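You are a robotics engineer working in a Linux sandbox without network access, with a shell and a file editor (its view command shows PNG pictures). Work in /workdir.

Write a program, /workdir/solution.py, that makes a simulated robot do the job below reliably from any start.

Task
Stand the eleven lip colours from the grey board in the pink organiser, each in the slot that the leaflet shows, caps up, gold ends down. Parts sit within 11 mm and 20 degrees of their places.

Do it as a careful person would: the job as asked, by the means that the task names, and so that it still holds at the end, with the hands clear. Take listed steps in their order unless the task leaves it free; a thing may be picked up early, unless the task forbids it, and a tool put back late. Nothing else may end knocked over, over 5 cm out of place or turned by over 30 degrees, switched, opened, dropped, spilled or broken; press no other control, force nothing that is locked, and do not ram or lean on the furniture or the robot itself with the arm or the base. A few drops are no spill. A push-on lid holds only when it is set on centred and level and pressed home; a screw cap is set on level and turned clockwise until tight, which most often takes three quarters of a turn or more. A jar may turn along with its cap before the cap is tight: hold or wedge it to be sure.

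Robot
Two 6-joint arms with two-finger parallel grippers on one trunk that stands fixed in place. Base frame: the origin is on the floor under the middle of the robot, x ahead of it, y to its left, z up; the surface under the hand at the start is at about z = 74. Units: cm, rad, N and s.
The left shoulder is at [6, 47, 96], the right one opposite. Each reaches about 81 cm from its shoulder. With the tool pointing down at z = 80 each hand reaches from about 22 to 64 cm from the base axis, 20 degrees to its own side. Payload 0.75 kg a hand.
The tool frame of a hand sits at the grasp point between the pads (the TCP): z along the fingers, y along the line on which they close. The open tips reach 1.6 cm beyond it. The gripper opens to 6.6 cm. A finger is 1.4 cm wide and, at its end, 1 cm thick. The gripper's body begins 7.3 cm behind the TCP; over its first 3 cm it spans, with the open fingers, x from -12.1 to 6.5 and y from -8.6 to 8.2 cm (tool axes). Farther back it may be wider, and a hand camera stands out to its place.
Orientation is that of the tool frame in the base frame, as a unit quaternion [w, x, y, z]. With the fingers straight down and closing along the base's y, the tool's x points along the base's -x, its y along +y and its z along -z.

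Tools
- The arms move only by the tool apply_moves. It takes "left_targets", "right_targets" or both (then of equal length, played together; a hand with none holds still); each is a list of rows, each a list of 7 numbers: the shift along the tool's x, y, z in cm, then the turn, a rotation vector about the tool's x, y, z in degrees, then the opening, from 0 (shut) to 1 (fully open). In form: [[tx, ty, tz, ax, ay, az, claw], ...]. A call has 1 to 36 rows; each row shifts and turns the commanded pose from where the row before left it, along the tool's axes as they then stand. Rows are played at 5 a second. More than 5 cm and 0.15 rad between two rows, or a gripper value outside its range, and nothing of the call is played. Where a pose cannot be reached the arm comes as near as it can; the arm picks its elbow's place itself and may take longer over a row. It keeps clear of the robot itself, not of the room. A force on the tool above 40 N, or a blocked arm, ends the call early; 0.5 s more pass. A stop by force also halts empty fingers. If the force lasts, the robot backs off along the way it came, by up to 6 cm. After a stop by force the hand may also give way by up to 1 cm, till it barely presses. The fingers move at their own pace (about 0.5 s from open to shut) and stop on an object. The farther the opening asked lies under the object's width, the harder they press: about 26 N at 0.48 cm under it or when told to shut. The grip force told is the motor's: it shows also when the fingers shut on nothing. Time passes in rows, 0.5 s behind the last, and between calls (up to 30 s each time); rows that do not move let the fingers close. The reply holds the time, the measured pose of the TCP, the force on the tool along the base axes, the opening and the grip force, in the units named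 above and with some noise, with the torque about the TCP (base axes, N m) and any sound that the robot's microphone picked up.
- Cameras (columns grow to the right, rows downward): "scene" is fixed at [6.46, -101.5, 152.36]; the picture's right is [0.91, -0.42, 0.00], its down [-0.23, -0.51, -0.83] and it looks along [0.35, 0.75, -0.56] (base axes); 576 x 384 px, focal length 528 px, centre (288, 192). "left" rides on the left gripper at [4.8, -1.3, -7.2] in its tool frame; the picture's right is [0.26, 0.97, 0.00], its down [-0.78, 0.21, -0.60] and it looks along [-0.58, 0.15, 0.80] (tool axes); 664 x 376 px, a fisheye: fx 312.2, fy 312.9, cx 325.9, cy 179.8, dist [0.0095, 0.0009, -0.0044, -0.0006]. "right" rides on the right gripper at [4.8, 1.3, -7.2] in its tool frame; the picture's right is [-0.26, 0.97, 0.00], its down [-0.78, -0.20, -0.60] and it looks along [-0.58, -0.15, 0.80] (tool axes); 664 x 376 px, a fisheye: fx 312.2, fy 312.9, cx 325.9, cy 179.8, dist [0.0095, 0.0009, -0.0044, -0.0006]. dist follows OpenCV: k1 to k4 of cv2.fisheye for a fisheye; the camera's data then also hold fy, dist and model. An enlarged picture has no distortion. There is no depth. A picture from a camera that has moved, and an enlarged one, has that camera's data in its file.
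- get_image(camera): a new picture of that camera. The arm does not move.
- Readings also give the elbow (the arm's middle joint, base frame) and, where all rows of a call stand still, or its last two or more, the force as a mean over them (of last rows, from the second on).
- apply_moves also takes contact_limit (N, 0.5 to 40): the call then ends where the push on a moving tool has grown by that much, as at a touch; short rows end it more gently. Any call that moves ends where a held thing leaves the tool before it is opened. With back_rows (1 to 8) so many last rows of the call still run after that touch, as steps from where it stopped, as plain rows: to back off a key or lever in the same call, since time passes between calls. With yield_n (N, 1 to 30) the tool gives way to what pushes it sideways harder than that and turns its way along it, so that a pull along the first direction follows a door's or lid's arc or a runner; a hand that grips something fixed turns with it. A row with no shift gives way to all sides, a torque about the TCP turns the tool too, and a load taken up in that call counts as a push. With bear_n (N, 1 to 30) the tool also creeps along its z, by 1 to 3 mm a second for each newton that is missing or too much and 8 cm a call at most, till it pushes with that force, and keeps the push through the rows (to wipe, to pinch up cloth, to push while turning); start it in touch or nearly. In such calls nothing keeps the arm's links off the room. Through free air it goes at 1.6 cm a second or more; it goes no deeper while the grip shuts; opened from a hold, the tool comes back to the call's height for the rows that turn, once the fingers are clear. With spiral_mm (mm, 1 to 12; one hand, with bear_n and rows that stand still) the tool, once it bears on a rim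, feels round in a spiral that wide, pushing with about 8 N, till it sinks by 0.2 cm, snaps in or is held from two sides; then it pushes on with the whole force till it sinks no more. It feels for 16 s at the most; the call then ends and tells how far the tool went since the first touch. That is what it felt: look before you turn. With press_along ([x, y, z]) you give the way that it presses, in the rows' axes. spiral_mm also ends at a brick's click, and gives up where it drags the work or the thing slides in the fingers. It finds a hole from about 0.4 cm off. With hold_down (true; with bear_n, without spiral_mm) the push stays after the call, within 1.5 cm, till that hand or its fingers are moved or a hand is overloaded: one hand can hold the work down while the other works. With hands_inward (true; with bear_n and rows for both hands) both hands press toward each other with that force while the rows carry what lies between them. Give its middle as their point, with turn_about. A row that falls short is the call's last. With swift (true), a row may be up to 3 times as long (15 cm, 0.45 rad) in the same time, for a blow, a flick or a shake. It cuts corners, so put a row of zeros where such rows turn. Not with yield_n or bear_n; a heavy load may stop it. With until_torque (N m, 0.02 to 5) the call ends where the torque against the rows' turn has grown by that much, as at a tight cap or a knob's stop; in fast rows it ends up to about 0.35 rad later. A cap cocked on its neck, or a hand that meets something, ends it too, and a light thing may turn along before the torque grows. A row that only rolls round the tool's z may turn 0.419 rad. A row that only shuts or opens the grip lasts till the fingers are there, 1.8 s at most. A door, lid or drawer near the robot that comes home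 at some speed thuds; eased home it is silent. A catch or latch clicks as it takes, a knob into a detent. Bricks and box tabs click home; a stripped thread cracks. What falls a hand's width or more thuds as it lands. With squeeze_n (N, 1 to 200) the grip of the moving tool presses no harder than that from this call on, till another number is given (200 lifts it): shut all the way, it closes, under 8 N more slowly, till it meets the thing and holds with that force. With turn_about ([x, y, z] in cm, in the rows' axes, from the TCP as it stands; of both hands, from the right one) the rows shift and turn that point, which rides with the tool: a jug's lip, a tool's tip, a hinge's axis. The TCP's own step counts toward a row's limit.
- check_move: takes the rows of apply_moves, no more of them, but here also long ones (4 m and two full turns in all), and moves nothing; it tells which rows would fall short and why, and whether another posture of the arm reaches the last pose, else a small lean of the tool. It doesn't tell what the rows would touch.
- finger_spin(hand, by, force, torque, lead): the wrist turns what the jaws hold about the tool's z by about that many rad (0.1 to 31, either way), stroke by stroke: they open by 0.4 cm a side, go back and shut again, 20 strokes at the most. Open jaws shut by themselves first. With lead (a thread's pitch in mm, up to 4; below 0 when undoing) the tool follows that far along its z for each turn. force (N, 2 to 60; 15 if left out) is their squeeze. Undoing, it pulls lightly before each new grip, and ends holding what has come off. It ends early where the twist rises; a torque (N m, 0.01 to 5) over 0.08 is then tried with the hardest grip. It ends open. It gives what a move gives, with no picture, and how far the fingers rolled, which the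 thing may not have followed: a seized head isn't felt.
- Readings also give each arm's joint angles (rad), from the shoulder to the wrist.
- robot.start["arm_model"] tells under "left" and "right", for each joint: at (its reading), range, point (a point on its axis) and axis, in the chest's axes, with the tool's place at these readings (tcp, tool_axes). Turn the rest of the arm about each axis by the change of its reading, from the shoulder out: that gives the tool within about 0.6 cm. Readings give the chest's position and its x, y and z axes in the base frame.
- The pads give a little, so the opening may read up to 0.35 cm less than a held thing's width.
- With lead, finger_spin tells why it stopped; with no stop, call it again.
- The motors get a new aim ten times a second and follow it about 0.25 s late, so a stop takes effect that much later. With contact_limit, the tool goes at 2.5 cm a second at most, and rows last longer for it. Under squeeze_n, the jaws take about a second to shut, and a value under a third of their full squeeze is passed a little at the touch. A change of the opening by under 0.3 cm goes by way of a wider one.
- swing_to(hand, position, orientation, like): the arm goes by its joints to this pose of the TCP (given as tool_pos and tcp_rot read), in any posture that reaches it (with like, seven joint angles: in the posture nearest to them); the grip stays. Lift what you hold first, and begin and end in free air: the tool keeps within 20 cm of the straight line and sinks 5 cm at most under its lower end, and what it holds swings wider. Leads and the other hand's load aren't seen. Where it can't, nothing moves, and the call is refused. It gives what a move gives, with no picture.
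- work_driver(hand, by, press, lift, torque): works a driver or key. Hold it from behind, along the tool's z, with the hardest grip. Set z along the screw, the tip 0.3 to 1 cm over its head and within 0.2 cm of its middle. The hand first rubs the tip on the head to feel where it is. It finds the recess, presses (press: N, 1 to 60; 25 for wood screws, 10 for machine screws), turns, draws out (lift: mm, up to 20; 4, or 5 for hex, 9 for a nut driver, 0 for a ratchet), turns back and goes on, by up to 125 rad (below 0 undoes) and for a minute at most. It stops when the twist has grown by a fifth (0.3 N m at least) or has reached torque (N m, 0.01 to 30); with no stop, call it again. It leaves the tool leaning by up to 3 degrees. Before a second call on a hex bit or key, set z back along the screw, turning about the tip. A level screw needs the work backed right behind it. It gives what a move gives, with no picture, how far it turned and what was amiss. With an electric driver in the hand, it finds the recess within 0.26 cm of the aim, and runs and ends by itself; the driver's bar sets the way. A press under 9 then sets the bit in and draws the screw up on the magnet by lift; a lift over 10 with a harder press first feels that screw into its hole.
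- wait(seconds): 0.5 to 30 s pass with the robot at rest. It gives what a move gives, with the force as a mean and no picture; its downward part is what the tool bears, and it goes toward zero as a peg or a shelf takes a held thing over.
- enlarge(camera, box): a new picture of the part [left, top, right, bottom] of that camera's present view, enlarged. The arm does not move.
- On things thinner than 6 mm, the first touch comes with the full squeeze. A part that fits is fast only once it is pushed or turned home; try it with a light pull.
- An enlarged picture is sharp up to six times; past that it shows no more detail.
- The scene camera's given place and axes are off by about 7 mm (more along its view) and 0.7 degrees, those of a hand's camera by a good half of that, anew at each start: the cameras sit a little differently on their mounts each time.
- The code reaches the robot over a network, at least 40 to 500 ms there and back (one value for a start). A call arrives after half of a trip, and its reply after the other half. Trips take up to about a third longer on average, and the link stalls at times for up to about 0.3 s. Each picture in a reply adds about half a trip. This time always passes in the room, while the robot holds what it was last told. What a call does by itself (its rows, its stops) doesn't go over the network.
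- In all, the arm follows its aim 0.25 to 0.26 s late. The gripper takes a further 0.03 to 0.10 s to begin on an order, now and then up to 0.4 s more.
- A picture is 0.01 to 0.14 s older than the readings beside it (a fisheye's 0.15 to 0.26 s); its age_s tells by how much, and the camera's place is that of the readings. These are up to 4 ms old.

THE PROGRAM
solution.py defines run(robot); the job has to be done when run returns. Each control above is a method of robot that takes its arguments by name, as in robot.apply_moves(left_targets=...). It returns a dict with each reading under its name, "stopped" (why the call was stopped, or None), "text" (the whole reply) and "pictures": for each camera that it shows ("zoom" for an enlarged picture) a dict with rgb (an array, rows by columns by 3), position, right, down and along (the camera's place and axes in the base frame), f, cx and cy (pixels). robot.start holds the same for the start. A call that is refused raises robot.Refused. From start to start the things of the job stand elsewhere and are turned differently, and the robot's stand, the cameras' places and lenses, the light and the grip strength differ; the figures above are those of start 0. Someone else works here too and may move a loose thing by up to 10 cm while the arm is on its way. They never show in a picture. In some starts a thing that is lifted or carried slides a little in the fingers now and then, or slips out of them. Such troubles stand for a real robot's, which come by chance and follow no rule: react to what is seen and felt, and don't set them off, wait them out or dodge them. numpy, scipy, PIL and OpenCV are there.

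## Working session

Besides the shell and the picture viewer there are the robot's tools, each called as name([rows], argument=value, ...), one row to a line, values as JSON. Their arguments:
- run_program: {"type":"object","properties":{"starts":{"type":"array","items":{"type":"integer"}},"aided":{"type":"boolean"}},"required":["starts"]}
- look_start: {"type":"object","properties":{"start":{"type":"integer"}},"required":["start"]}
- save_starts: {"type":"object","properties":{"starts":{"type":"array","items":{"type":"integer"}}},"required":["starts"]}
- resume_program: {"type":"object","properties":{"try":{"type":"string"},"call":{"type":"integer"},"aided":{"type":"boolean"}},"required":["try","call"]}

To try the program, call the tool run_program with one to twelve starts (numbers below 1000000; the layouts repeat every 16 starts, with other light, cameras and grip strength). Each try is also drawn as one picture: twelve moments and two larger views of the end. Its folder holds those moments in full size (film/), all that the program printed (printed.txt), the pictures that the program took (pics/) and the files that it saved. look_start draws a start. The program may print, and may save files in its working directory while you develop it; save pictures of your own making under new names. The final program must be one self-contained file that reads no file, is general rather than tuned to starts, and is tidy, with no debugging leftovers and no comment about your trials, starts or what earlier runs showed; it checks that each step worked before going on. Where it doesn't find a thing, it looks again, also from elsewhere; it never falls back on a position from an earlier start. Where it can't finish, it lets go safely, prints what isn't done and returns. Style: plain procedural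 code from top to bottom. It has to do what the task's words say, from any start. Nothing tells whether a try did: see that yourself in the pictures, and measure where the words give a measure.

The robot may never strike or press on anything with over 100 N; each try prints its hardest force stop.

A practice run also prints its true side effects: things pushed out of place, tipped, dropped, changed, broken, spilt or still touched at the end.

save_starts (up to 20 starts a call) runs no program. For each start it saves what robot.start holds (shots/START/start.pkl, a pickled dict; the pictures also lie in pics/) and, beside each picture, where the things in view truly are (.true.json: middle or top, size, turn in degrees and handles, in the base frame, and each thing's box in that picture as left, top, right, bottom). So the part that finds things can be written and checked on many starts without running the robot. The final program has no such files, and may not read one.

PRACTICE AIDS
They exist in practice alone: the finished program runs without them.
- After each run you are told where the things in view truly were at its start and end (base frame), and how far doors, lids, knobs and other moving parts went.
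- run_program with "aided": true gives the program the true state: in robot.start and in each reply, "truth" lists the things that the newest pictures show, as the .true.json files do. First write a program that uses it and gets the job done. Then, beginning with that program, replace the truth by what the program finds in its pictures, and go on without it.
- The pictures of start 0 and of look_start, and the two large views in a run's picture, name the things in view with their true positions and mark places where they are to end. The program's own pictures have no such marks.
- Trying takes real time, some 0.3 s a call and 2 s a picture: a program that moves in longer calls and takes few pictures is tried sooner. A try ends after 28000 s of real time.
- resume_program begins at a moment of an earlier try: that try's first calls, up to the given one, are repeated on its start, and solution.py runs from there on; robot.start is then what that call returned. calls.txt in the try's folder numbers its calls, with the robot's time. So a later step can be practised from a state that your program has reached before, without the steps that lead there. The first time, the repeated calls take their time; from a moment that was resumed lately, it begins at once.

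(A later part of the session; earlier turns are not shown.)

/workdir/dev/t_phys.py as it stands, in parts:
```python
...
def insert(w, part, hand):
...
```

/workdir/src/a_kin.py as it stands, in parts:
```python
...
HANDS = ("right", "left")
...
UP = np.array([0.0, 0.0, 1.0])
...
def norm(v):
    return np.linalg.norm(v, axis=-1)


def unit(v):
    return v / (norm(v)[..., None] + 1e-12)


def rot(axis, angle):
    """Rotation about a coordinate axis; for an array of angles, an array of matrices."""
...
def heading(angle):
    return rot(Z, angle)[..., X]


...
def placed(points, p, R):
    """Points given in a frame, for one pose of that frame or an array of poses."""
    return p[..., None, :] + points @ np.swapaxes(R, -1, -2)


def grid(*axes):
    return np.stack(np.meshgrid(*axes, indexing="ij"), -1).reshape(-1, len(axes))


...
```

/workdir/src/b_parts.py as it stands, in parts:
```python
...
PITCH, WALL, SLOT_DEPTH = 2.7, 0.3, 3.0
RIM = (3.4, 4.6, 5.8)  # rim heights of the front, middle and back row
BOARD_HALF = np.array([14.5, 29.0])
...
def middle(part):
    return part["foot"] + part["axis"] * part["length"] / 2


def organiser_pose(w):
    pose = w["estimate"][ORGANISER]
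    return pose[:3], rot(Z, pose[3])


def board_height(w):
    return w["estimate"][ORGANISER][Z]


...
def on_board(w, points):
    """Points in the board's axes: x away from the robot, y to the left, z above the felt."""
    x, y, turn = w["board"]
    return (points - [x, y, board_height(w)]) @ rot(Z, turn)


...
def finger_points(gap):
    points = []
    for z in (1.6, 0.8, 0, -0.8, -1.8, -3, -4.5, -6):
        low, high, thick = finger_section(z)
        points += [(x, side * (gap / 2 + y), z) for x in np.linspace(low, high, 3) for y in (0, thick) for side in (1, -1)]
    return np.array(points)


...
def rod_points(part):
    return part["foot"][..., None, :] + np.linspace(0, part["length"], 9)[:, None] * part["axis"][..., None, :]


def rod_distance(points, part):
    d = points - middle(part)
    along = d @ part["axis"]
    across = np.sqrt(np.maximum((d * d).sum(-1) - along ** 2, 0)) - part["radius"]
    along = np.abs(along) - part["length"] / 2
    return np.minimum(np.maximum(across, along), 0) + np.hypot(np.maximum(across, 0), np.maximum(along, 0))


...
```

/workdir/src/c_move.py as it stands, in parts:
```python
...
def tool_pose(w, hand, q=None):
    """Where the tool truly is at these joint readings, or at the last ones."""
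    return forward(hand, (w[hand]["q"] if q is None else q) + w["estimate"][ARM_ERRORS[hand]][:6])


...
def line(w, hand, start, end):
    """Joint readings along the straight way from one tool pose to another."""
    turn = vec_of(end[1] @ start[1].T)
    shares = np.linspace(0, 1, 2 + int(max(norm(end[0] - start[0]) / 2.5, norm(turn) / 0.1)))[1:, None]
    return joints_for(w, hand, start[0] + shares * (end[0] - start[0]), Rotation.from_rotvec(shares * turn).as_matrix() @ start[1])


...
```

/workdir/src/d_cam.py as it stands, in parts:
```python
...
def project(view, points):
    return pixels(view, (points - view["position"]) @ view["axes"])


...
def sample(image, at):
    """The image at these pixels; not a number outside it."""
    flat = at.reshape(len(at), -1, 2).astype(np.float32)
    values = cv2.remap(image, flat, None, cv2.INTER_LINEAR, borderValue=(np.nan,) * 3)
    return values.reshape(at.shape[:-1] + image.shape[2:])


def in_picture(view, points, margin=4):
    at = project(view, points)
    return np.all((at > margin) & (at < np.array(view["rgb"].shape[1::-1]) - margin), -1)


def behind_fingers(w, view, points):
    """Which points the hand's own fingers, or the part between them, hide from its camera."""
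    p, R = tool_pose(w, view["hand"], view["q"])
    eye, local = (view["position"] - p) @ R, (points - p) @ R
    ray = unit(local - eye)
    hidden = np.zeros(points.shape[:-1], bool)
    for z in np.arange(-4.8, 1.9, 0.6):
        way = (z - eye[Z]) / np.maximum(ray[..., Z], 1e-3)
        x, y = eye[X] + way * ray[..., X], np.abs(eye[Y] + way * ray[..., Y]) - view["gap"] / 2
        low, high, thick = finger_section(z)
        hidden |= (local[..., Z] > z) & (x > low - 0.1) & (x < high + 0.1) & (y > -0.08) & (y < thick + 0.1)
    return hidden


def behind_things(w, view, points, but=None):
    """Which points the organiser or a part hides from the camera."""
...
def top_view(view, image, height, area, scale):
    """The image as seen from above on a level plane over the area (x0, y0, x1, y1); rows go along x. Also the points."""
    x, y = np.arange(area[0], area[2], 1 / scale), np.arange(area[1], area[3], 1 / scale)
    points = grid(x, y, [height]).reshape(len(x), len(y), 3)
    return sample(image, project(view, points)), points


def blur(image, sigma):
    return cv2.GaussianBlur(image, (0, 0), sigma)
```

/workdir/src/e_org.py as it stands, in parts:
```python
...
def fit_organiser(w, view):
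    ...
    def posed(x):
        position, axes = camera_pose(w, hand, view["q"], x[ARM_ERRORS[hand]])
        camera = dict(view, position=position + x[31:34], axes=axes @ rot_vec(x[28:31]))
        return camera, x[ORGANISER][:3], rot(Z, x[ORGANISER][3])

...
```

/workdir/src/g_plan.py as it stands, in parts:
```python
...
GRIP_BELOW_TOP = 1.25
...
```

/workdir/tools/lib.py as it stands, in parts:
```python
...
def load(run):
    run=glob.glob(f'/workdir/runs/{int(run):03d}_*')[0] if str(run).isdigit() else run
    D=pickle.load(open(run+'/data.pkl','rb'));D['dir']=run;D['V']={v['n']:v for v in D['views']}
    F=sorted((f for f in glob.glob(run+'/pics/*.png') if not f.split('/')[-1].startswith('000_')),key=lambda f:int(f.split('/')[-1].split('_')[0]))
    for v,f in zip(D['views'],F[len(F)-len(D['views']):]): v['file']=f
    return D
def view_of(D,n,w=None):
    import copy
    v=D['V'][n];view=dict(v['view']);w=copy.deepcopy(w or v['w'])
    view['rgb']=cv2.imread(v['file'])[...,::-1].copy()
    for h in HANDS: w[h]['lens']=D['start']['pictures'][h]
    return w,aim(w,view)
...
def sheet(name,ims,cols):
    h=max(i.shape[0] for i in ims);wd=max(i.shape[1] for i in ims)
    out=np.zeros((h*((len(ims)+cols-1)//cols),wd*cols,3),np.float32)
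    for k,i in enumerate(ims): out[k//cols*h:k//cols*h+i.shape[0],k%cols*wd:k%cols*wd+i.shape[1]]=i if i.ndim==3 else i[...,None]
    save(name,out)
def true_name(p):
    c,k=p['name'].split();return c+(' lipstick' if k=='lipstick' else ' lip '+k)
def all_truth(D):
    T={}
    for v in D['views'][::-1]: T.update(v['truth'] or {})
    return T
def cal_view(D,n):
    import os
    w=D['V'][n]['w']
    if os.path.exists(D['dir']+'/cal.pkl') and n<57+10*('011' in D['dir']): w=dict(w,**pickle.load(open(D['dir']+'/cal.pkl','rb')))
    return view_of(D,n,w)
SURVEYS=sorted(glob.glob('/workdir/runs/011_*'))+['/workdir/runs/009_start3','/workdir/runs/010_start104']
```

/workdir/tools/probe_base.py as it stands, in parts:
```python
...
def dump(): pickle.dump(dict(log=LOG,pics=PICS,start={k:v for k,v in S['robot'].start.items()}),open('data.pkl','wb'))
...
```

```bash
cd /workdir; cat > src/f_rod.py <<'E'


# ---------------------------------------------------------------- measuring one part by its outline
DOT_RADIUS = 0.58


def rod_axes(part, side):
    """The part's own axes: x as near to the side as may be, z toward the cap."""
    y = unit(np.cross(part["axis"], side))
    return np.column_stack([np.cross(y, part["axis"]), y, part["axis"]])


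def girdle(part, height, radius, square=True):
    """Points round the part at a height, in its own axes."""
    ways = heading(np.linspace(0, 2 * np.pi, 32, endpoint=False))
    if square and part["kind"] == "tint":
        ways = ways / (np.abs(ways) ** 3.5).sum(1, keepdims=True) ** (1 / 3.5)
    return ways * radius + height * UP


def rod_edges(part, eye):
    """Points on the edges that show from the eye, and the edge's direction at each; all in the part's own axes."""
    length, radius = part["length"], part["radius"]
    skin = np.vstack([girdle(part, height, radius - inset) for height, inset in
                      ((0, 0.12), (0.12, 0), (length - 0.3, 0), (length - 0.09, 0.09), (length, 0.3))])
    seen = (skin - eye) @ rod_axes(dict(axis=unit(length / 2 * UP - eye)), np.array([0.6, 0.7, 0.4]))
    flat = seen[:, :2] / seen[:, 2:]
    hull = cv2.convexHull(flat.astype(np.float32), returnPoints=False)[:, 0]
    hull = np.r_[hull, hull[0]]
    way = np.r_[0, np.cumsum(norm(np.diff(skin[hull], axis=0)) ** 0.7)]
    lines = [np.column_stack([np.interp(np.linspace(0, way[-1], 49), way, skin[hull, i]) for i in range(3)])]
    for height in {part["lower"], part["cap"]}:
        ring = girdle(part, height, radius)
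        ring = np.roll(ring, 16 - np.argmax(unit(ring * [1, 1, 0]) @ eye), 0)
        lines.append(ring[10:23])
    if eye[Z] > length + 1:
        top = girdle(part, length, radius - 0.2 if part["kind"] == "lipstick" else DOT_RADIUS, square=False)
        lines.append(np.vstack([top, top[0]])[::2])
    return np.vstack([(line[1:] + line[:-1]) / 2 for line in lines]), np.vstack([unit(np.diff(line, axis=0)) for line in lines])


def edge_image(rgb, sigma):
    """Edges as vectors at twice their angle, with a length from 0 (none) to 1 (plain)."""
    smooth = blur(np.log(rgb.astype(np.float32) + 25), sigma)
    dx, dy = (cv2.Sobel(smooth, -1, *order) * sigma / 8 for order in ((1, 0), (0, 1)))
    edges = np.dstack([(dx * dx - dy * dy).sum(2), 2 * (dx * dy).sum(2)])
    size = norm(edges)[..., None] + 1e-9
    return edges / (size + 0.05 * np.sqrt(size))


def fit_rod(w, view, part, side, doubt):
    """The part as it best fits the edges in a view, and how well (0 to 1).

    The doubt is how far it may be from where it is thought to be: along its own x, y and z, and tilted about x and y."""
    pivot = (part["length"] - GRIP_BELOW_TOP if part["state"] == "held" else part["length"] / 2) * UP
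    axes = rod_axes(part, side)
    centre = part["foot"] + axes @ pivot
    per_cm = view["f"] / norm(centre - view["position"])
    edges = edge_image(view["rgb"], max(1.0, 0.025 * per_cm))
    random = np.random.default_rng(0)

    def posed(x):
        R = axes @ rot(X, x[..., 3]) @ rot(Y, x[..., 4])
        return centre + x[..., :3] @ axes.T - R @ pivot, R

    best = np.zeros((1, 5))
    for spread, count, keep, haze in ((1, 5000, 40, 0.09), (0.2, 2500, 20, 0.06), (0.1, 1200, 10, 0.035), (0.05, 600, 5, 0.02),
                                      (0.025, 400, 3, 0.01), (0.012, 300, 1, 0.01)):
        foot, R = posed(best[0])
        model, ways = rod_edges(part, (view["position"] - foot) @ R)
        points = placed(model, foot, R)
        shown = in_picture(view, points) & ~behind_fingers(w, view, points) & ~behind_things(w, view, points, part)
        if shown.sum() < 20:
            return part, 0
        along = project(view, points + 0.1 * ways @ R.T) - project(view, points)
        angle = 2 * np.arctan2(along[shown, X], -along[shown, Y])
        steps = np.maximum(spread * doubt, np.minimum(doubt, 2.5 * spread * np.array([0.3, 0.3, 0.6, 0.06, 0.06])))
        x = np.vstack([best, np.resize(best, (count, 5)) + random.uniform(-1, 1, (count, 5)) * steps])
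        found = np.nan_to_num(sample(blur(edges, haze * per_cm), project(view, placed(model[shown], *posed(x)))))
        scores = (found[..., 0] * np.cos(angle) + found[..., 1] * np.sin(angle)).mean(1)
        order = np.argsort(-scores * (1 - 0.04 * ((x / doubt) ** 2).sum(1)))[:keep]
        best = x[order]
    foot, R = posed(best[0])
    return dict(part, foot=foot, axis=R[:, Z]), scores[order[0]]
E
cat > tools/draw.py <<'E'
from lib import *
def draw_rod(w,view,part,side,im,scale=1,col=(0,255,0)):
    R=rod_axes(part,side);m,_=rod_edges(part,(view['position']-part['foot'])@R);P=placed(m,part['foot'],R)
    sh=~behind_fingers(w,view,P)&~behind_things(w,view,P,part)
    for u,s in zip(project(view,P),sh): cv2.circle(im,tuple(np.round(((u+.5)*scale-.5)*8).astype(int).tolist()),10,col if s else(255,0,255),-1,cv2.LINE_AA,3)
def label(im,t): cv2.putText(im,t,(4,18),0,.55,(255,255,0),2);return im
E
cat > /tmp/r.py <<'E'
import sys;sys.path.insert(0,'/workdir/tools')
from draw import *
D=load(9);ims=[]
for n in (68,91,155,178,220,262,285,326,348,390):
    w,view=view_of(D,n);h=view['hand'];held=w[h]['held'];p,R=tool_pose(w,h,view['q'])
    part=dict(held,foot=p+R@held['foot'],axis=R@held['axis'],state='held');t0=time.process_time()
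    f,q=fit_rod(w,view,part,R[:,Y],np.array([.15,.6,1.0,.25,.04]))
    A=rod_axes(part,R[:,Y]);top=lambda a:a['foot']+a['axis']*a['length']
    T=D['V'][n+1]['truth'][true_name(part)];o=D['V'][n+1]['truth']['pink stepped organiser']
    print(n,part['name'],round(q,2),'top',(top(f)-top(part))@A,'foot',(f['foot']-part['foot'])@A,'vs truth',middle(f)-T['centre']-np.r_[w['estimate'][24:26]-o['centre'][:2],board_height(w)-74.8],f'{time.process_time()-t0:.1f}s')
    im=view['rgb'].copy();draw_rod(w,view,f,R[:,Y],im);ims.append(label(im[:440,80:420].copy(),f'{n} {q:.2f}'))
sheet('/tmp/m.png',ims,5)
E
python /tmp/r.py
```

```text
68 green gloss 0.76 top [ 0.03 -0.28 -0.21] foot [ 0.31 -0.37 -0.21] vs truth [-0.01 -0.11  0.25] 0.3s
91 purple gloss 0.64 top [-0.   -0.17  0.07] foot [ 0.09 -0.12  0.07] vs truth [-0.14  0.07  0.15] 0.3s
155 red gloss 0.72 top [ 0.03 -0.03  0.61] foot [ 0.08 -0.07  0.61] vs truth [-0.11 -0.15  0.22] 0.3s
178 teal tint 0.62 top [ 0.01 -0.11  0.35] foot [0.18 0.27 0.36] vs truth [ 0.12 -0.03  0.01] 0.3s
220 pink tint 0.67 top [ 0.02 -0.21 -0.06] foot [ 0.05 -0.28 -0.06] vs truth [ 0.1  -0.11  0.06] 0.3s
262 orange tint 0.63 top [ 0.01 -0.19  0.01] foot [ 0.16 -0.3   0.01] vs truth [ 0.12 -0.16  0.15] 0.2s
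285 blue tint 0.81 top [0.01 0.13 0.25] foot [-0.1   0.28  0.25] vs truth [ 0.08 -0.01 -0.19] 0.2s
326 brown lipstick 0.57 top [ 0.   -0.19 -0.04] foot [-0.04  0.62 -0.  ] vs truth [0.09 0.41 0.08] 0.3s
348 white lipstick 0.64 top [ 0.06 -0.25 -0.2 ] foot [ 0.12 -0.14 -0.2 ] vs truth [ 0.11 -0.11  0.34] 0.3s
390 black lipstick 0.64 top [ 0.08 -0.22  0.25] foot [ 0.06 -0.19  0.25] vs truth [-0.02 -0.29  0.26] 0.3s
```

View /tmp/m.png

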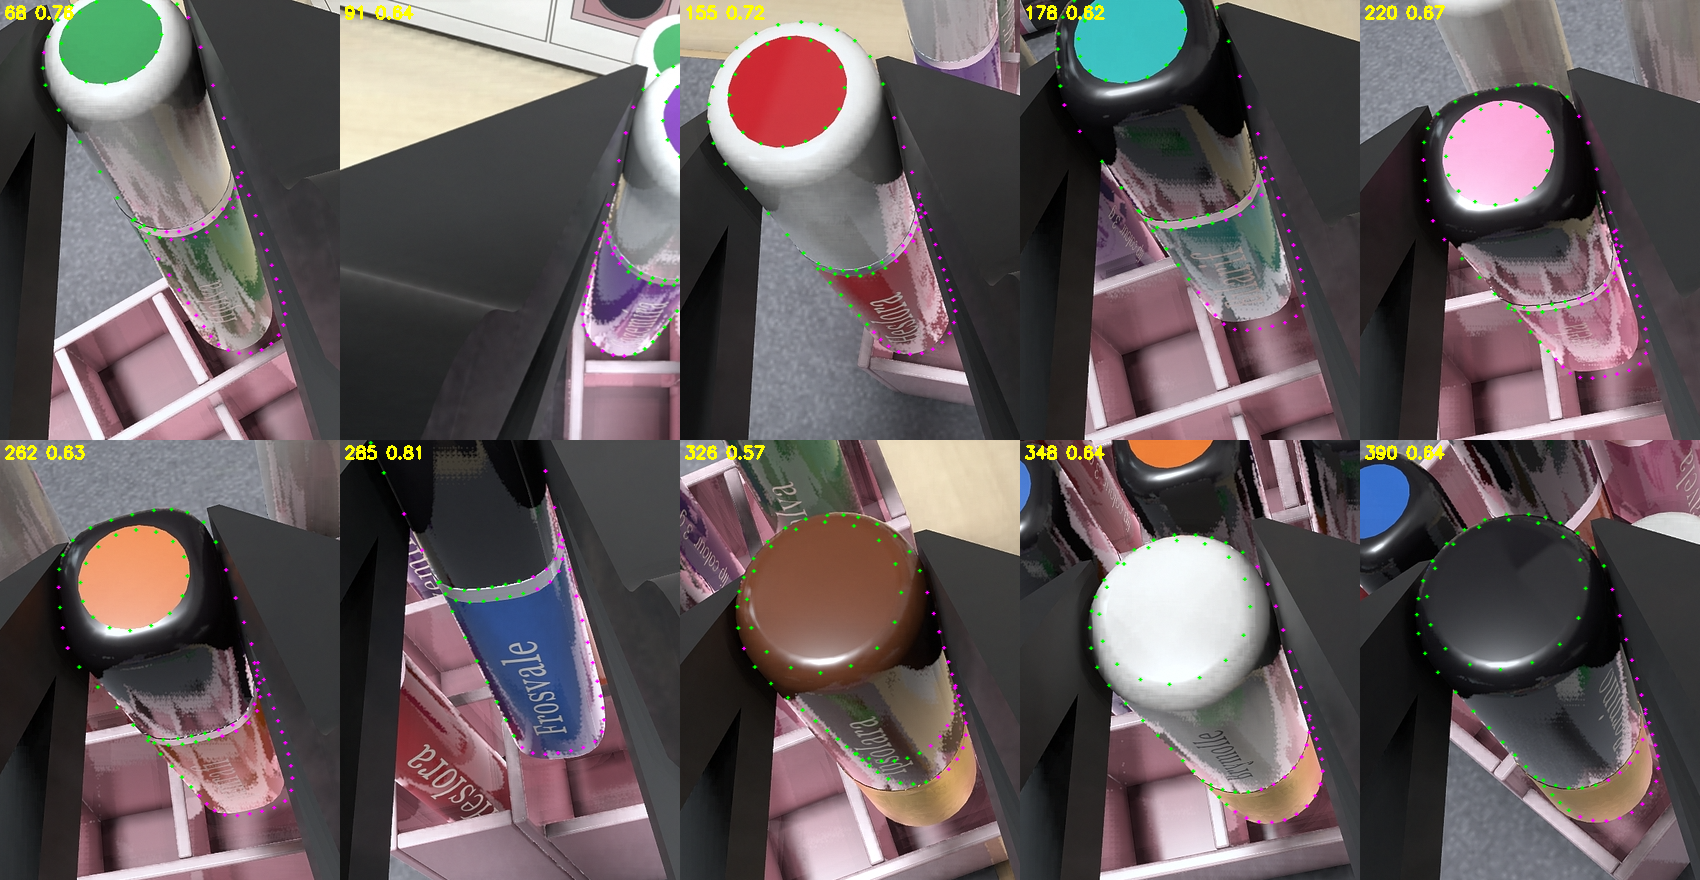

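```bash
cd /workdir; sed -i 's/& (y > -0.08) & (y < thick + 0.1)/\& (y > 0.14) \& (y < thick + 0.1)/' src/d_cam.py; sed -i 's/im\[:440,80:420\]/im[:440,(300 if n==91 else 80):][:,:340]/' /tmp/r.py; python /tmp/r.py
```

```text
68 green gloss 0.69 top [ 0.03 -0.22 -0.28] foot [ 0.1  -0.28 -0.28] vs truth [-0.09 -0.    0.18] 0.4s
91 purple gloss 0.63 top [ 0.02 -0.12 -0.02] foot [ 0.11 -0.1  -0.02] vs truth [-0.11  0.05  0.06] 0.3s
155 red gloss 0.68 top [ 0.02 -0.02  0.58] foot [ 0.05 -0.06  0.58] vs truth [-0.11 -0.13  0.2 ] 0.3s
178 teal tint 0.6 top [ 0.06 -0.24  0.5 ] foot [0.27 0.4  0.52] vs truth [ 0.19 -0.04  0.17] 0.3s
220 pink tint 0.6 top [ 0.03 -0.23 -0.03] foot [ 0.03 -0.21 -0.03] vs truth [ 0.1 -0.1  0.1] 0.3s
262 orange tint 0.65 top [ 0.01 -0.15 -0.03] foot [ 0.18 -0.35 -0.03] vs truth [ 0.13 -0.16  0.11] 0.3s
285 blue tint 0.74 top [-0.01  0.11  0.07] foot [-0.21  0.78  0.1 ] vs truth [ 0.31  0.07 -0.35] 0.3s
326 brown lipstick 0.57 top [ 0.1  -0.25  0.17] foot [-0.03 -0.23  0.17] vs truth [ 0.07 -0.04  0.27] 0.3s
348 white lipstick 0.63 top [ 0.03 -0.19 -0.3 ] foot [ 0.12 -0.12 -0.3 ] vs truth [ 0.08 -0.07  0.24] 0.3s
390 black lipstick 0.63 top [ 0.07 -0.17  0.17] foot [ 0.03 -0.16  0.17] vs truth [-0.01 -0.24  0.19] 0.3s
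```

View /tmp/m.png

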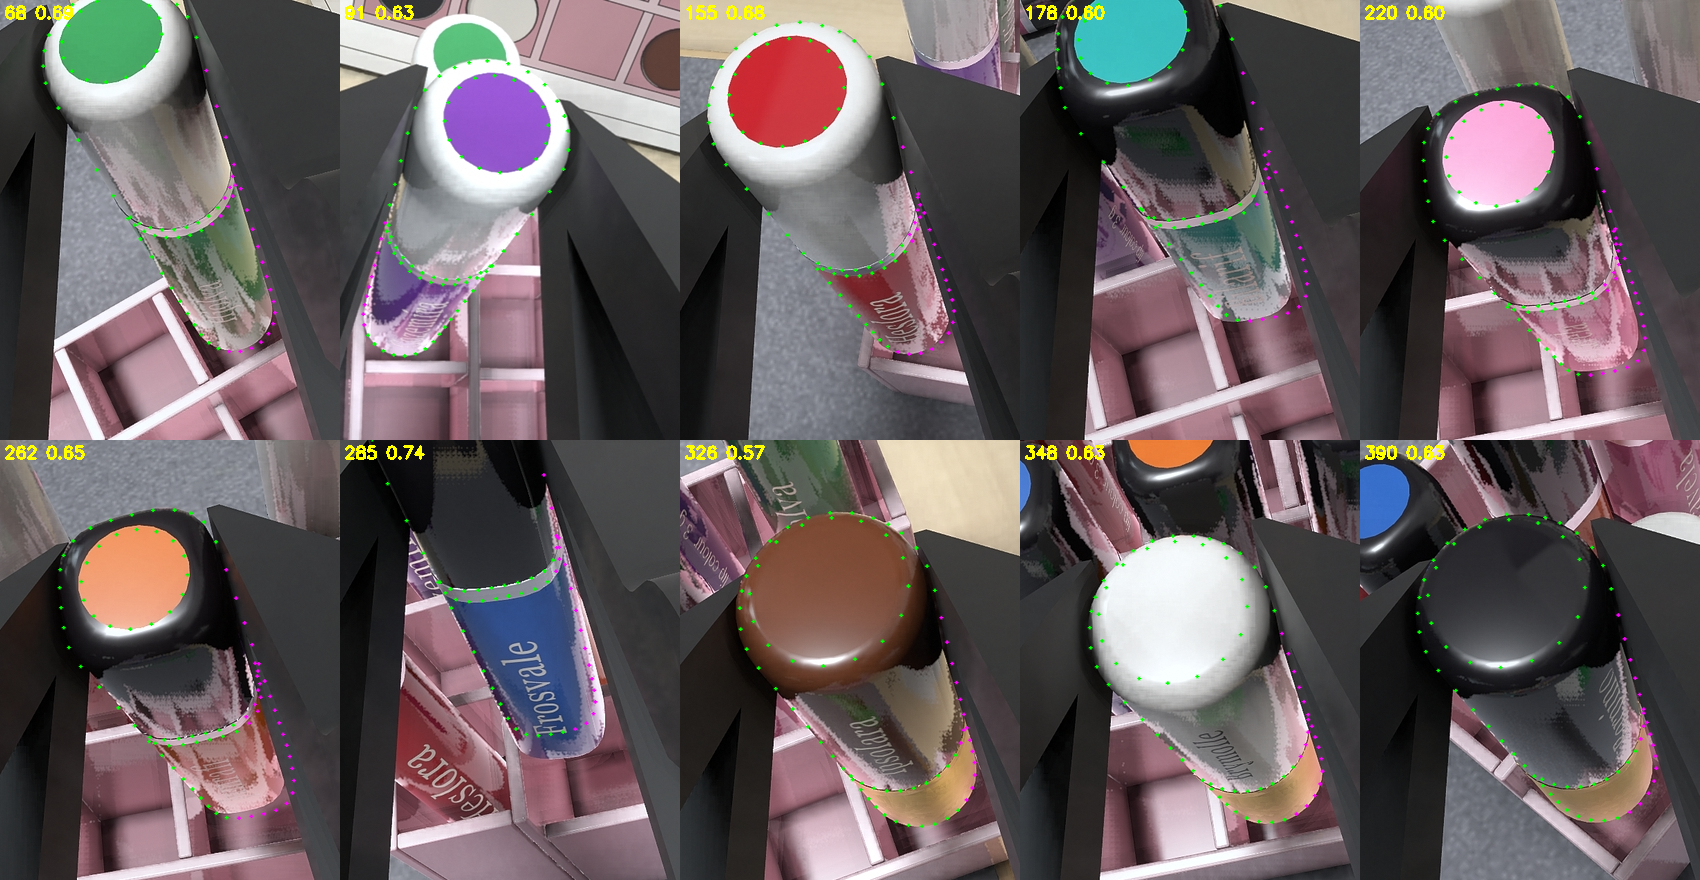

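```bash
cd /workdir; cat > /tmp/z.py <<'E'
import sys;sys.path.insert(0,'/workdir/tools')
from draw import *
D=load(9);ims=[]
for n,(x,y) in ((220,(120,60)),(285,(120,0)),(178,(100,0))):
    w,view=view_of(D,n);im=view['rgb'][y:y+340,x:x+280].astype(np.float32)
    ims.append(cv2.resize(255*(im/255)**.6,None,fx=2,fy=2,interpolation=cv2.INTER_CUBIC))
sheet('/tmp/m.png',ims,3)
E
python /tmp/z.py; ls runs/00[2-8]*/pics | grep -c zoom; ls runs/00[2-8]*/pics/*zoom*.png | head -30
```

```text
120
runs/003_start1/pics/001_zoom.png
runs/003_start1/pics/002_zoom.png
runs/003_start1/pics/003_zoom.png
runs/003_start1/pics/004_zoom.png
runs/003_start1/pics/005_zoom.png
runs/003_start1/pics/006_zoom.png
runs/003_start1/pics/007_zoom.png
runs/003_start1/pics/008_zoom.png
runs/004_start8/pics/041_zoom.png
runs/004_start8/pics/043_zoom.png
runs/004_start8/pics/046_zoom.png
runs/004_start8/pics/048_zoom.png
runs/004_start8/pics/051_zoom.png
runs/004_start8/pics/053_zoom.png
runs/005_start9/pics/006_zoom.png
runs/005_start9/pics/008_zoom.png
runs/005_start9/pics/019_zoom.png
runs/005_start9/pics/026_zoom.png
runs/005_start9/pics/034_zoom.png
runs/005_start9/pics/041_zoom.png
runs/005_start9/pics/048_zoom.png
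runs/005_start9/pics/055_zoom.png
runs/005_start9/pics/062_zoom.png
runs/005_start9/pics/069_zoom.png
runs/005_start9/pics/076_zoom.png
runs/005_start9/pics/083_zoom.png
runs/005_start9/pics/090_zoom.png
runs/005_start9/pics/097_zoom.png
runs/005_start9/pics/104_zoom.png
runs/005_start9/pics/111_zoom.png
```

View /tmp/m.png

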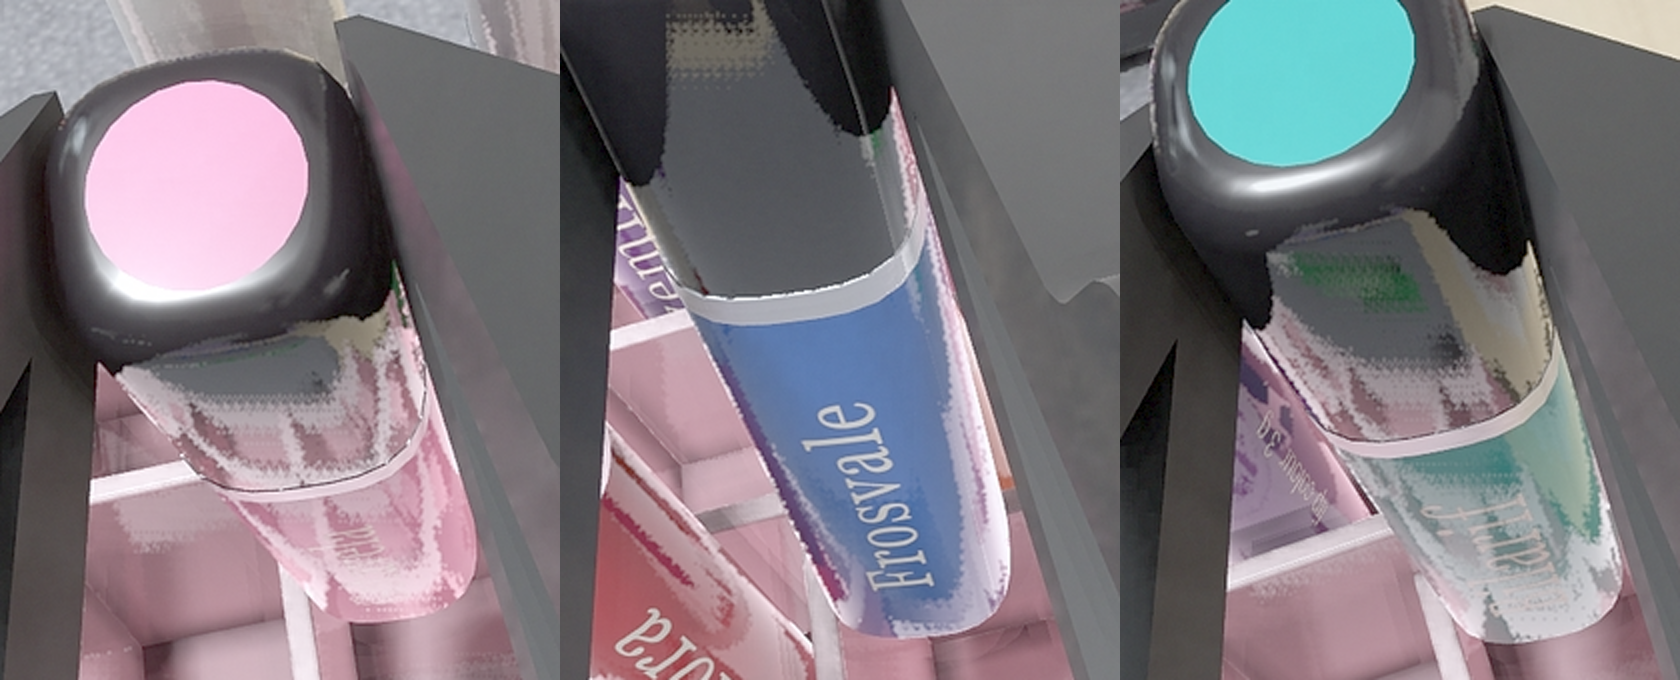

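```bash
cd /workdir; cat > src/f_scan.py <<'E'


# ---------------------------------------------------------------- finding the board and the parts on it
# Colours against the felt's, as logarithms: red over green, blue over green, brightness.
PAINTS = {"red": (0.86, 0, -0.3), "yellow": (0.2, -1.1, 0), "purple": (0.36, 0.52, 0), "green": (-0.68, -0.5, -0.2),
          "blue": (-0.46, 0.45, -0.15), "orange": (0.52, -0.42, 0.1), "pink": (0.48, 0.22, 0.4), "teal": (-0.69, -0.06, 0.15),
          "brown": (0.4, -0.26, -0.45), "gold": (0.14, -0.5, 0.25), "white": (0, -0.05, 0.65), "black": (0, -0.02, -0.9)}
LYING_DOUBT = np.array([0.7, 0.2, 0.9, 0.01, 0.15])


def colours_of(w, view):
    """The picture in the terms of PAINTS."""
    red, green, blue = np.moveaxis(np.log(blur(view["rgb"].astype(np.float32), 0.8) + 6), 2, 0)
    return np.dstack([red - green, blue - green, (red + green + blue) / 3]) - w[view["hand"]]["felt"]


def likeness(colours, paint):
    """How like the paint each colour is, from 0 to 1; it may be somewhat paler or deeper, lighter or darker."""
    hue, brightness = np.array(PAINTS[paint][:2], np.float32), PAINTS[paint][2]
    depth = np.clip(colours[..., :2] @ hue / (hue @ hue), 0.7, 1.5)[..., None]
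    lighter = np.clip(colours[..., 2] - brightness, -9 * (paint != "black"), 9 * (paint != "white"))
    miss = (norm(colours[..., :2] - depth * hue) / (0.07 + 0.11 * norm(hue))) ** 2 + (np.maximum(np.abs(lighter) - 0.25, 0) / 0.16) ** 2
    return np.nan_to_num(np.exp(-miss / 2)).astype(np.float32)


def board_view(w, view, height, area, scale):
    """The colours as seen from above, blank where the hand or the organiser is in the way or the view is too flat."""
    fingers = placed(finger_points(view["gap"]), *tool_pose(w, view["hand"], view["q"])).reshape(-1, 6, 2, 3)
    shapes = [fingers[i:i + 2, :, side].reshape(-1, 3) for i in range(len(fingers) - 1) for side in (0, 1)]
    for row, rim in enumerate(RIM):
        corners = grid([-5.6, 5.6], (row - 1) * PITCH + np.array([-1.55, 1.55]), [0, rim])
        shapes.append(placed(corners, *organiser_pose(w)))
    shapes += [part["foot"] + np.vstack([girdle(part, 0, 1), girdle(part, part["length"], 1.6)])
               for part in w["parts"] if part["state"] == "standing"]
    colours = colours_of(w, view)
    for shape in shapes:
        cv2.fillConvexPoly(colours, cv2.convexHull(project(view, shape).astype(np.int32)), (np.nan,) * 3)
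    top, points = top_view(view, colours, board_height(w) + height, area, scale)
    ray = unit(points - view["position"])
    top[(ray[..., Z] > -0.5) | (ray @ view["axes"][:, Z] < 0.55)] = np.nan
    return top, points


def learn_felt(w, hand, views):
    """Take the felt's colour from round the organiser, where all that is not felt is wood, and so less blue."""
    w[hand]["felt"] = np.zeros(3, np.float32)
    x, y, _ = organiser_pose(w)[0]
    colours = np.vstack([board_view(w, view, 0, (x - 10, y - 14, x + 10, y + 14), 2)[0].reshape(-1, 3) for view in views])
    colours = colours[np.isfinite(colours[:, 0])]
    colours = colours[np.argsort(colours[:, 1] - colours[:, 0])][len(colours) * 2 // 5:len(colours) * 9 // 10]
    w[hand]["felt"] = np.median(colours, 0)


def fit_board(w, views):
    """Lay the board's rectangle over as much felt and as little wood as may be."""
    scale, area, evidence = 2, (20, -58, 78, 48), 0
    for view in views:
        top, points = board_view(w, view, 0, area, scale)
        felt = (norm(top[..., :2]) < 0.09) & (np.abs(top[..., 2]) < 0.4)
        wood = (top[..., 1] - top[..., 0] < -0.2) & (top[..., 2] > 0.1)
        evidence = evidence + felt - wood.astype(np.float32)
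    evidence = np.clip(evidence, -1, 1)
    offsets = grid(*[np.arange(-34 * scale, 34 * scale + 1) / scale] * 2, [0])
    fits = []
    for turn in np.radians(np.arange(-12, 12.1, 1)):
        inside = np.all(np.abs(offsets @ rot(Z, turn))[:, :2] < BOARD_HALF, 1).reshape(68 * scale + 1, -1)
        match = cv2.filter2D(evidence, -1, (inside / inside.sum()).astype(np.float32), borderType=cv2.BORDER_CONSTANT)
        fits.append((match.max(), *points.reshape(-1, 3)[match.argmax(), :2], turn))
    w["board"] = np.array(max(fits)[1:])


def lying_at(part, centre, turn):
    return dict(part, state="lying", axis=heading(turn), foot=centre - heading(turn) * part["length"] / 2)


def match_parts(w, view):
    """For each part that is not in the organiser, the place where a view looks most like it, and how much so."""
    scale, (x, y, _) = 3, view["position"]
    top, points = board_view(w, view, 1, (x - 30, y - 30, x + 30, y + 30), scale)
    shade = cv2.medianBlur(np.clip(128 + 100 * np.nan_to_num(top[..., 2]), 0, 255).astype(np.uint8), 23)
    top[..., 2] -= np.minimum(shade / np.float32(100) - 1.28, 0.15)
    top[on_board(w, points)[..., X] > BOARD_HALF[X] + 14] = np.nan
    parts = [part for part in w["parts"] if part["state"] in ("lost", "lying")]
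    maps = {paint: likeness(top, paint) for part in parts for paint in part["paint"]}
    offsets = grid(*[np.arange(-7 * scale, 7 * scale + 1) / scale] * 2, [0]).reshape(14 * scale + 1, -1, 3)

    def stands_out(paint, turn, start, end):
        along, across, _ = np.moveaxis(offsets @ rot(Z, turn), 2, 0)
        outside = np.maximum(np.abs(along - (start + end) / 2) - (end - start) / 2, np.abs(across) - 0.85)
        core, fringe = outside < -0.2, (outside > 0.5) & (outside < 1.2)
        stencil = (core / core.sum() - 1.5 * fringe / fringe.sum()).astype(np.float32)
        return np.maximum(cv2.filter2D(maps[paint], -1, stencil, borderType=cv2.BORDER_CONSTANT), 0)

    matches = []
    for part in parts:
        half, fits = part["length"] / 2, []
        for turn in np.radians(np.arange(0, 360, 9)):
            match = stands_out(part["paint"][0], turn, -half, part["lower"] - half) * stands_out(part["paint"][1], turn, part["cap"] - half, half)
            fits.append((np.sqrt(match.max()), turn, *points.reshape(-1, 3)[match.argmax()]))
        score, turn, x, y, _ = max(fits)
        matches.append((score, part, lying_at(part, np.array([x, y, board_height(w) + part["radius"]]), turn)))
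    return sorted(matches, key=lambda match: -match[0])
E
cat > /tmp/s.py <<'E'
import sys;sys.path.insert(0,'/workdir/tools')
from draw import *
ims=[];allr=[]
for d in SURVEYS:
    D=load(d);T=all_truth(D);b=T['grey felt board'];o=T['pink stepped organiser']
    ns=[v['n'] for v in D['views'] if not v['zoom'] and v['n']<=(56 if '009' in d else 999)]
    w=cal_view(D,ns[0])[0];views=[view_of(D,n,w)[1] for n in ns];off=np.r_[w['estimate'][24:26]-o['centre'][:2],0]
    for h in HANDS: learn_felt(w,h,[v for v in views if v['hand']==h][:7])
    t0=time.process_time();fit_board(w,views);t1=time.process_time()
    print(d[-3:],w['right']['felt'],w['left']['felt'],'board err',w['board'][:2]-b['centre'][:2]-off[:2],round(np.degrees(w['board'][2])-b['yaw']-90,1),f'{t1-t0:.1f}s')
    for v in views[::2]:
        t0=time.process_time()
        for s,p,g in match_parts(w,v):
            if true_name(p) not in T: continue
            t=T[true_name(p)];tp=lying_at(p,np.array(t['centre'])+off,np.radians(t['yaw']+90));P=rod_points(tp)
            vis=(in_picture(v,P)&~behind_fingers(w,v,P)&~behind_things(w,v,P)).mean()*(unit(v['position']-middle(tp))[Z]>.55)
            allr.append((d[-3:],v['n'],p['name'],s,norm(middle(g)-middle(tp)),np.degrees(np.arccos(np.clip(g['axis']@tp['axis'],-1,1))),vis,middle(g)))
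    print('  ',time.process_time()-t0)
    top,_=board_view(w,views[-3],1,(25,-45,75,35),4);ims.append(np.nan_to_num(128+150*np.dstack([top[...,2]*.6+top[...,0],top[...,2]*.6,top[...,2]*.6+top[...,1]])))
pickle.dump(allr,open('/tmp/allr.pkl','wb'));sheet('/tmp/m.png',ims,4)
for nm in [p['name'] for p in w['parts']]:
    r=[x for x in allr if x[2]==nm];good=[x[3] for x in r if x[4]<1.5 and x[5]<20 and x[6]==1];bad=sorted([(round(float(x[3]),2),x[0],x[1],round(float(x[4])),round(float(x[5]))) for x in r if x[4]>1.5 or x[5]>20])[-2:]
    print(f'{nm:15s}',len(good),'of',sum(x[6]==1 for x in r),np.percentile(good,[0,20,50]),bad)
E
python /tmp/s.py
```

```text
100 [0.02 0.05 4.79] [0.03 0.05 4.85] board err [ 0.08 -0.13] 2.0 0.7s
   1.7893798890000028
101 [0.01 0.08 4.55] [-0.01  0.04  4.65] board err [-0.01  0.13] -2.0 0.5s
   1.5639679069999985
102 [0.03 0.01 4.71] [0.01 0.03 4.85] board err [-0.02 -0.29] -3.0 0.4s
   1.5738871049999972
103 [-0.    0.02  4.89] [-0.03  0.06  4.79] board err [-0.27  0.09] 1.0 0.4s
   1.9258863560000066
109 [-0.03  0.06  4.95] [-0.03  0.06  5.16] board err [-0.07 -0.08] 1.0 0.5s
   2.017252100999997
rt3 [-0.03  0.06  4.88] [-0.05  0.08  5.02] board err [-0.11 -0.06] 0.0 0.4s
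   1.7919232659999977
104 [0.01 0.06 4.61] [-0.01  0.05  4.72] board err [ 0.34 -0.05] 3.0 0.4s
   1.5983838820000074
red gloss       23 of 23 [0.39 0.76 0.82] [(0.28, '104', 9, 31, 72), (0.35, '109', 37, 5, 83)]
yellow gloss    7 of 9 [0.81 0.87 0.91] [(0.38, '100', 9, 50, 175), (0.38, '101', 27, 50, 162)]
purple gloss    32 of 32 [0.72 0.8  0.85] [(0.3, '104', 24, 4, 169), (0.33, '109', 9, 3, 171)]
green gloss     20 of 22 [0.78 0.83 0.89] [(0.27, '104', 20, 3, 34), (0.33, 'rt3', 48, 7, 176)]
blue tint       14 of 20 [0.35 0.69 0.76] [(0.14, '100', 29, 7, 156), (0.4, 'rt3', 25, 5, 145)]
orange tint     12 of 14 [0.49 0.58 0.61] [(0.47, '101', 23, 0, 28), (0.55, '100', 34, 0, 24)]
pink tint       28 of 29 [0.44 0.69 0.77] [(0.41, '104', 49, 1, 77), (0.59, '100', 25, 0, 32)]
teal tint       30 of 33 [0.57 0.6  0.69] [(0.59, '103', 14, 0, 26), (0.68, '102', 42, 1, 22)]
black lipstick  21 of 22 [0.36 0.41 0.46] [(0.54, '102', 9, 41, 82), (0.61, '109', 19, 1, 31)]
white lipstick  17 of 19 [0.82 0.83 0.89] [(0.6, '109', 37, 52, 167), (0.65, '102', 19, 46, 0)]
brown lipstick  22 of 24 [0.5  0.76 0.81] [(0.34, '102', 42, 37, 104), (0.43, 'rt3', 9, 29, 101)]
```

View /tmp/m.png

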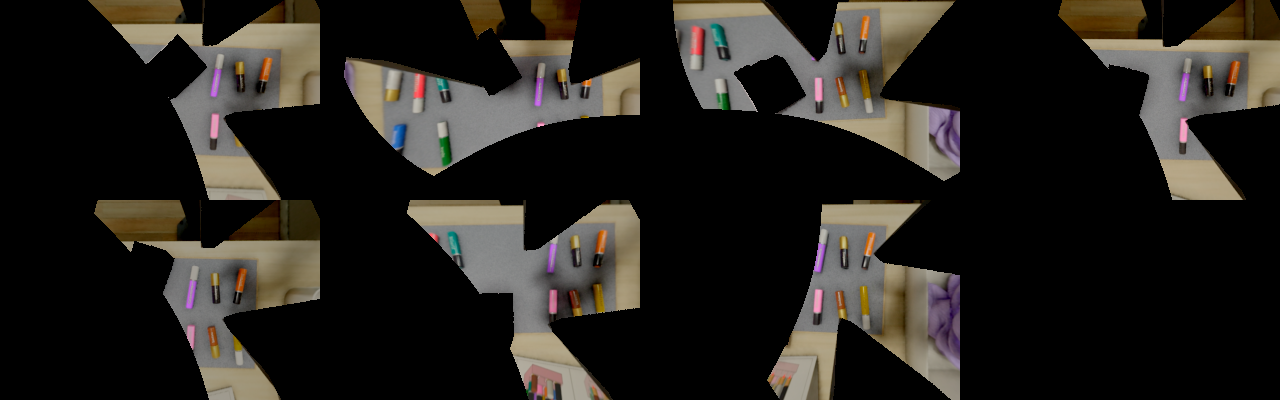

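```bash
cd /workdir; cat > /tmp/px.py <<'E'
import sys;sys.path.insert(0,'/workdir/tools')
from draw import *
PX={}
for d in SURVEYS:
    D=load(d);T=all_truth(D);b=T['grey felt board'];o=T['pink stepped organiser']
    ns=[v['n'] for v in D['views'] if not v['zoom'] and v['n']<=(56 if '009' in d else 999)]
    w=cal_view(D,ns[0])[0];views=[view_of(D,n,w)[1] for n in ns];off=np.r_[w['estimate'][24:26]-o['centre'][:2],0]
    for h in HANDS: learn_felt(w,h,[v for v in views if v['hand']==h][:7])
    fit_board(w,views)
    for v in views:
        x,y,_=v['position'];top,P=board_view(w,v,1,(x-30,y-30,x+30,y+30),3)
        shade=np.minimum(cv2.medianBlur(np.clip(128+100*np.nan_to_num(top[...,2]),0,255).astype(np.uint8),23)/100-1.28,.15)
        top=np.dstack([top,shade]);ok=np.isfinite(top[...,0]);near=np.full(ok.shape,9.)
        for p in w['parts']:
            if true_name(p) not in T: continue
            t=T[true_name(p)];tp=lying_at(p,np.array(t['centre'])+off,np.radians(t['yaw']+90));near=np.minimum(near,rod_distance(P,tp))
            al=(P-tp['foot'])@tp['axis'];ac=np.abs((P-tp['foot'])@np.cross(UP,tp['axis']))
            for paint,(a,e) in zip(p['paint'],((.4,p['lower']-.4),(p['cap']+.4,p['length']-.4))): PX.setdefault(paint,[]).append(top[ok&(al>a)&(al<e)&(ac<.55)])
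        B=np.abs(on_board(w,P))[...,:2]-BOARD_HALF
        PX.setdefault('felt',[]).append(top[ok&(B.max(-1)<-1)&(near>1.5)][::9]);PX.setdefault('near',[]).append(top[ok&(near>.5)&(near<1.1)][::3]);PX.setdefault('wood',[]).append(top[ok&(B.max(-1)>1)&(B.max(-1)<3)][::5])
pickle.dump({k:np.vstack(v) for k,v in PX.items()},open('/tmp/px.pkl','wb'))
E
python /tmp/px.py; cat > /tmp/cm.py <<'E'
import sys;sys.path.insert(0,'/workdir/tools')
from lib import *
PX=pickle.load(open('/tmp/px.pkl','rb'));print(' '*7,' '.join(f'{p[:4]:>4s}' for p in PAINTS))
for k in [*PAINTS,'felt','near','wood']:
    c=PX[k][:,:3]-PX[k][:,3:]*[0,0,float(sys.argv[1])]
    print(f'{k:7s}',' '.join(f'{100*likeness(c,p).mean():4.0f}' for p in PAINTS),*(np.percentile(c,[15,50,85],0).T if len(sys.argv)>2 else []),np.polyfit(PX[k][:,3],PX[k][:,2],1)[0].round(1))
E
python /tmp/cm.py 1 1
```

```text
         red yell purp gree blue oran pink teal brow gold whit blac
red       72    0    0    0    0    4    5    0    1    0    0    0 [0.5  0.98 1.26] [-0.05  0.01  0.05] [-0.53 -0.22  0.24] 0.7
yellow     0   93    0    0    0    0    0    0    0   14    0    0 [0.18 0.23 0.24] [-1.26 -1.14 -0.88] [-0.14  0.01  0.12] 0.8
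purple     0    0   71    0    0    0   11    0    0    0    0    1 [0.21 0.46 0.63] [0.26 0.62 0.84] [-0.33 -0.08  0.3 ] 0.7
green      0    0    0   84    0    0    0    2    0    0    0    1 [-0.76 -0.64 -0.36] [-0.54 -0.49 -0.33] [-0.4 -0.2  0.1] 0.7
blue       0    0    0    0   81    0    0    0    0    0    0    0 [-0.49 -0.41 -0.2 ] [0.3  0.46 0.5 ] [-0.31 -0.07  0.18] 0.6
orange     1    2    0    0    0   67    0    0    6    4    1    1 [0.37 0.55 0.69] [-0.76 -0.48 -0.27] [-0.25  0.09  0.38] 0.7
pink       4    0    5    0    0    0   88    0    0    0    0    0 [0.35 0.54 0.62] [0.11 0.22 0.27] [0.19 0.39 0.52] 0.8
teal       0    0    0    3    0    0    0   81    0    0    1    1 [-0.99 -0.68 -0.35] [-0.07 -0.06 -0.05] [-0.1   0.19  0.42] 0.6
brown     12    1    0    0    0   32    1    0   76    4    1    1 [0.24 0.42 0.48] [-0.31 -0.25 -0.16] [-0.57 -0.37  0.04] 0.5
gold       0   27    0    0    0   12    0    0    3   77    2    1 [0.09 0.18 0.23] [-0.55 -0.51 -0.36] [-0.05  0.23  0.58] 0.4
white      0    0    0    0    0    1    1    0    0    6   88    1 [0.01 0.02 0.04] [-0.07 -0.06 -0.06] [0.39 0.55 0.66] 0.8
black      0    0    0    0    0    0    0    0    4    1    4   52 [0.01 0.04 0.08] [-0.05 -0.02  0.01] [-1.03 -0.79 -0.21] 0.4
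felt       0    0    1    0    1    1    1    0    1    3    6    2 [-0.01 -0.    0.01] [-0.01 -0.    0.01] [-0.08  0.01  0.07] 1.2
near       0    0    1    0    1    1    1    1    2    2    3    9 [-0.01 -0.    0.02] [-0.01 -0.    0.01] [-0.37 -0.06  0.03] 1.0
wood       0    1    0    0    0   13    0    0    4   48    8    1 [0.07 0.09 0.1 ] [-0.23 -0.21 -0.18] [0.02 0.23 0.37] 1.5
```

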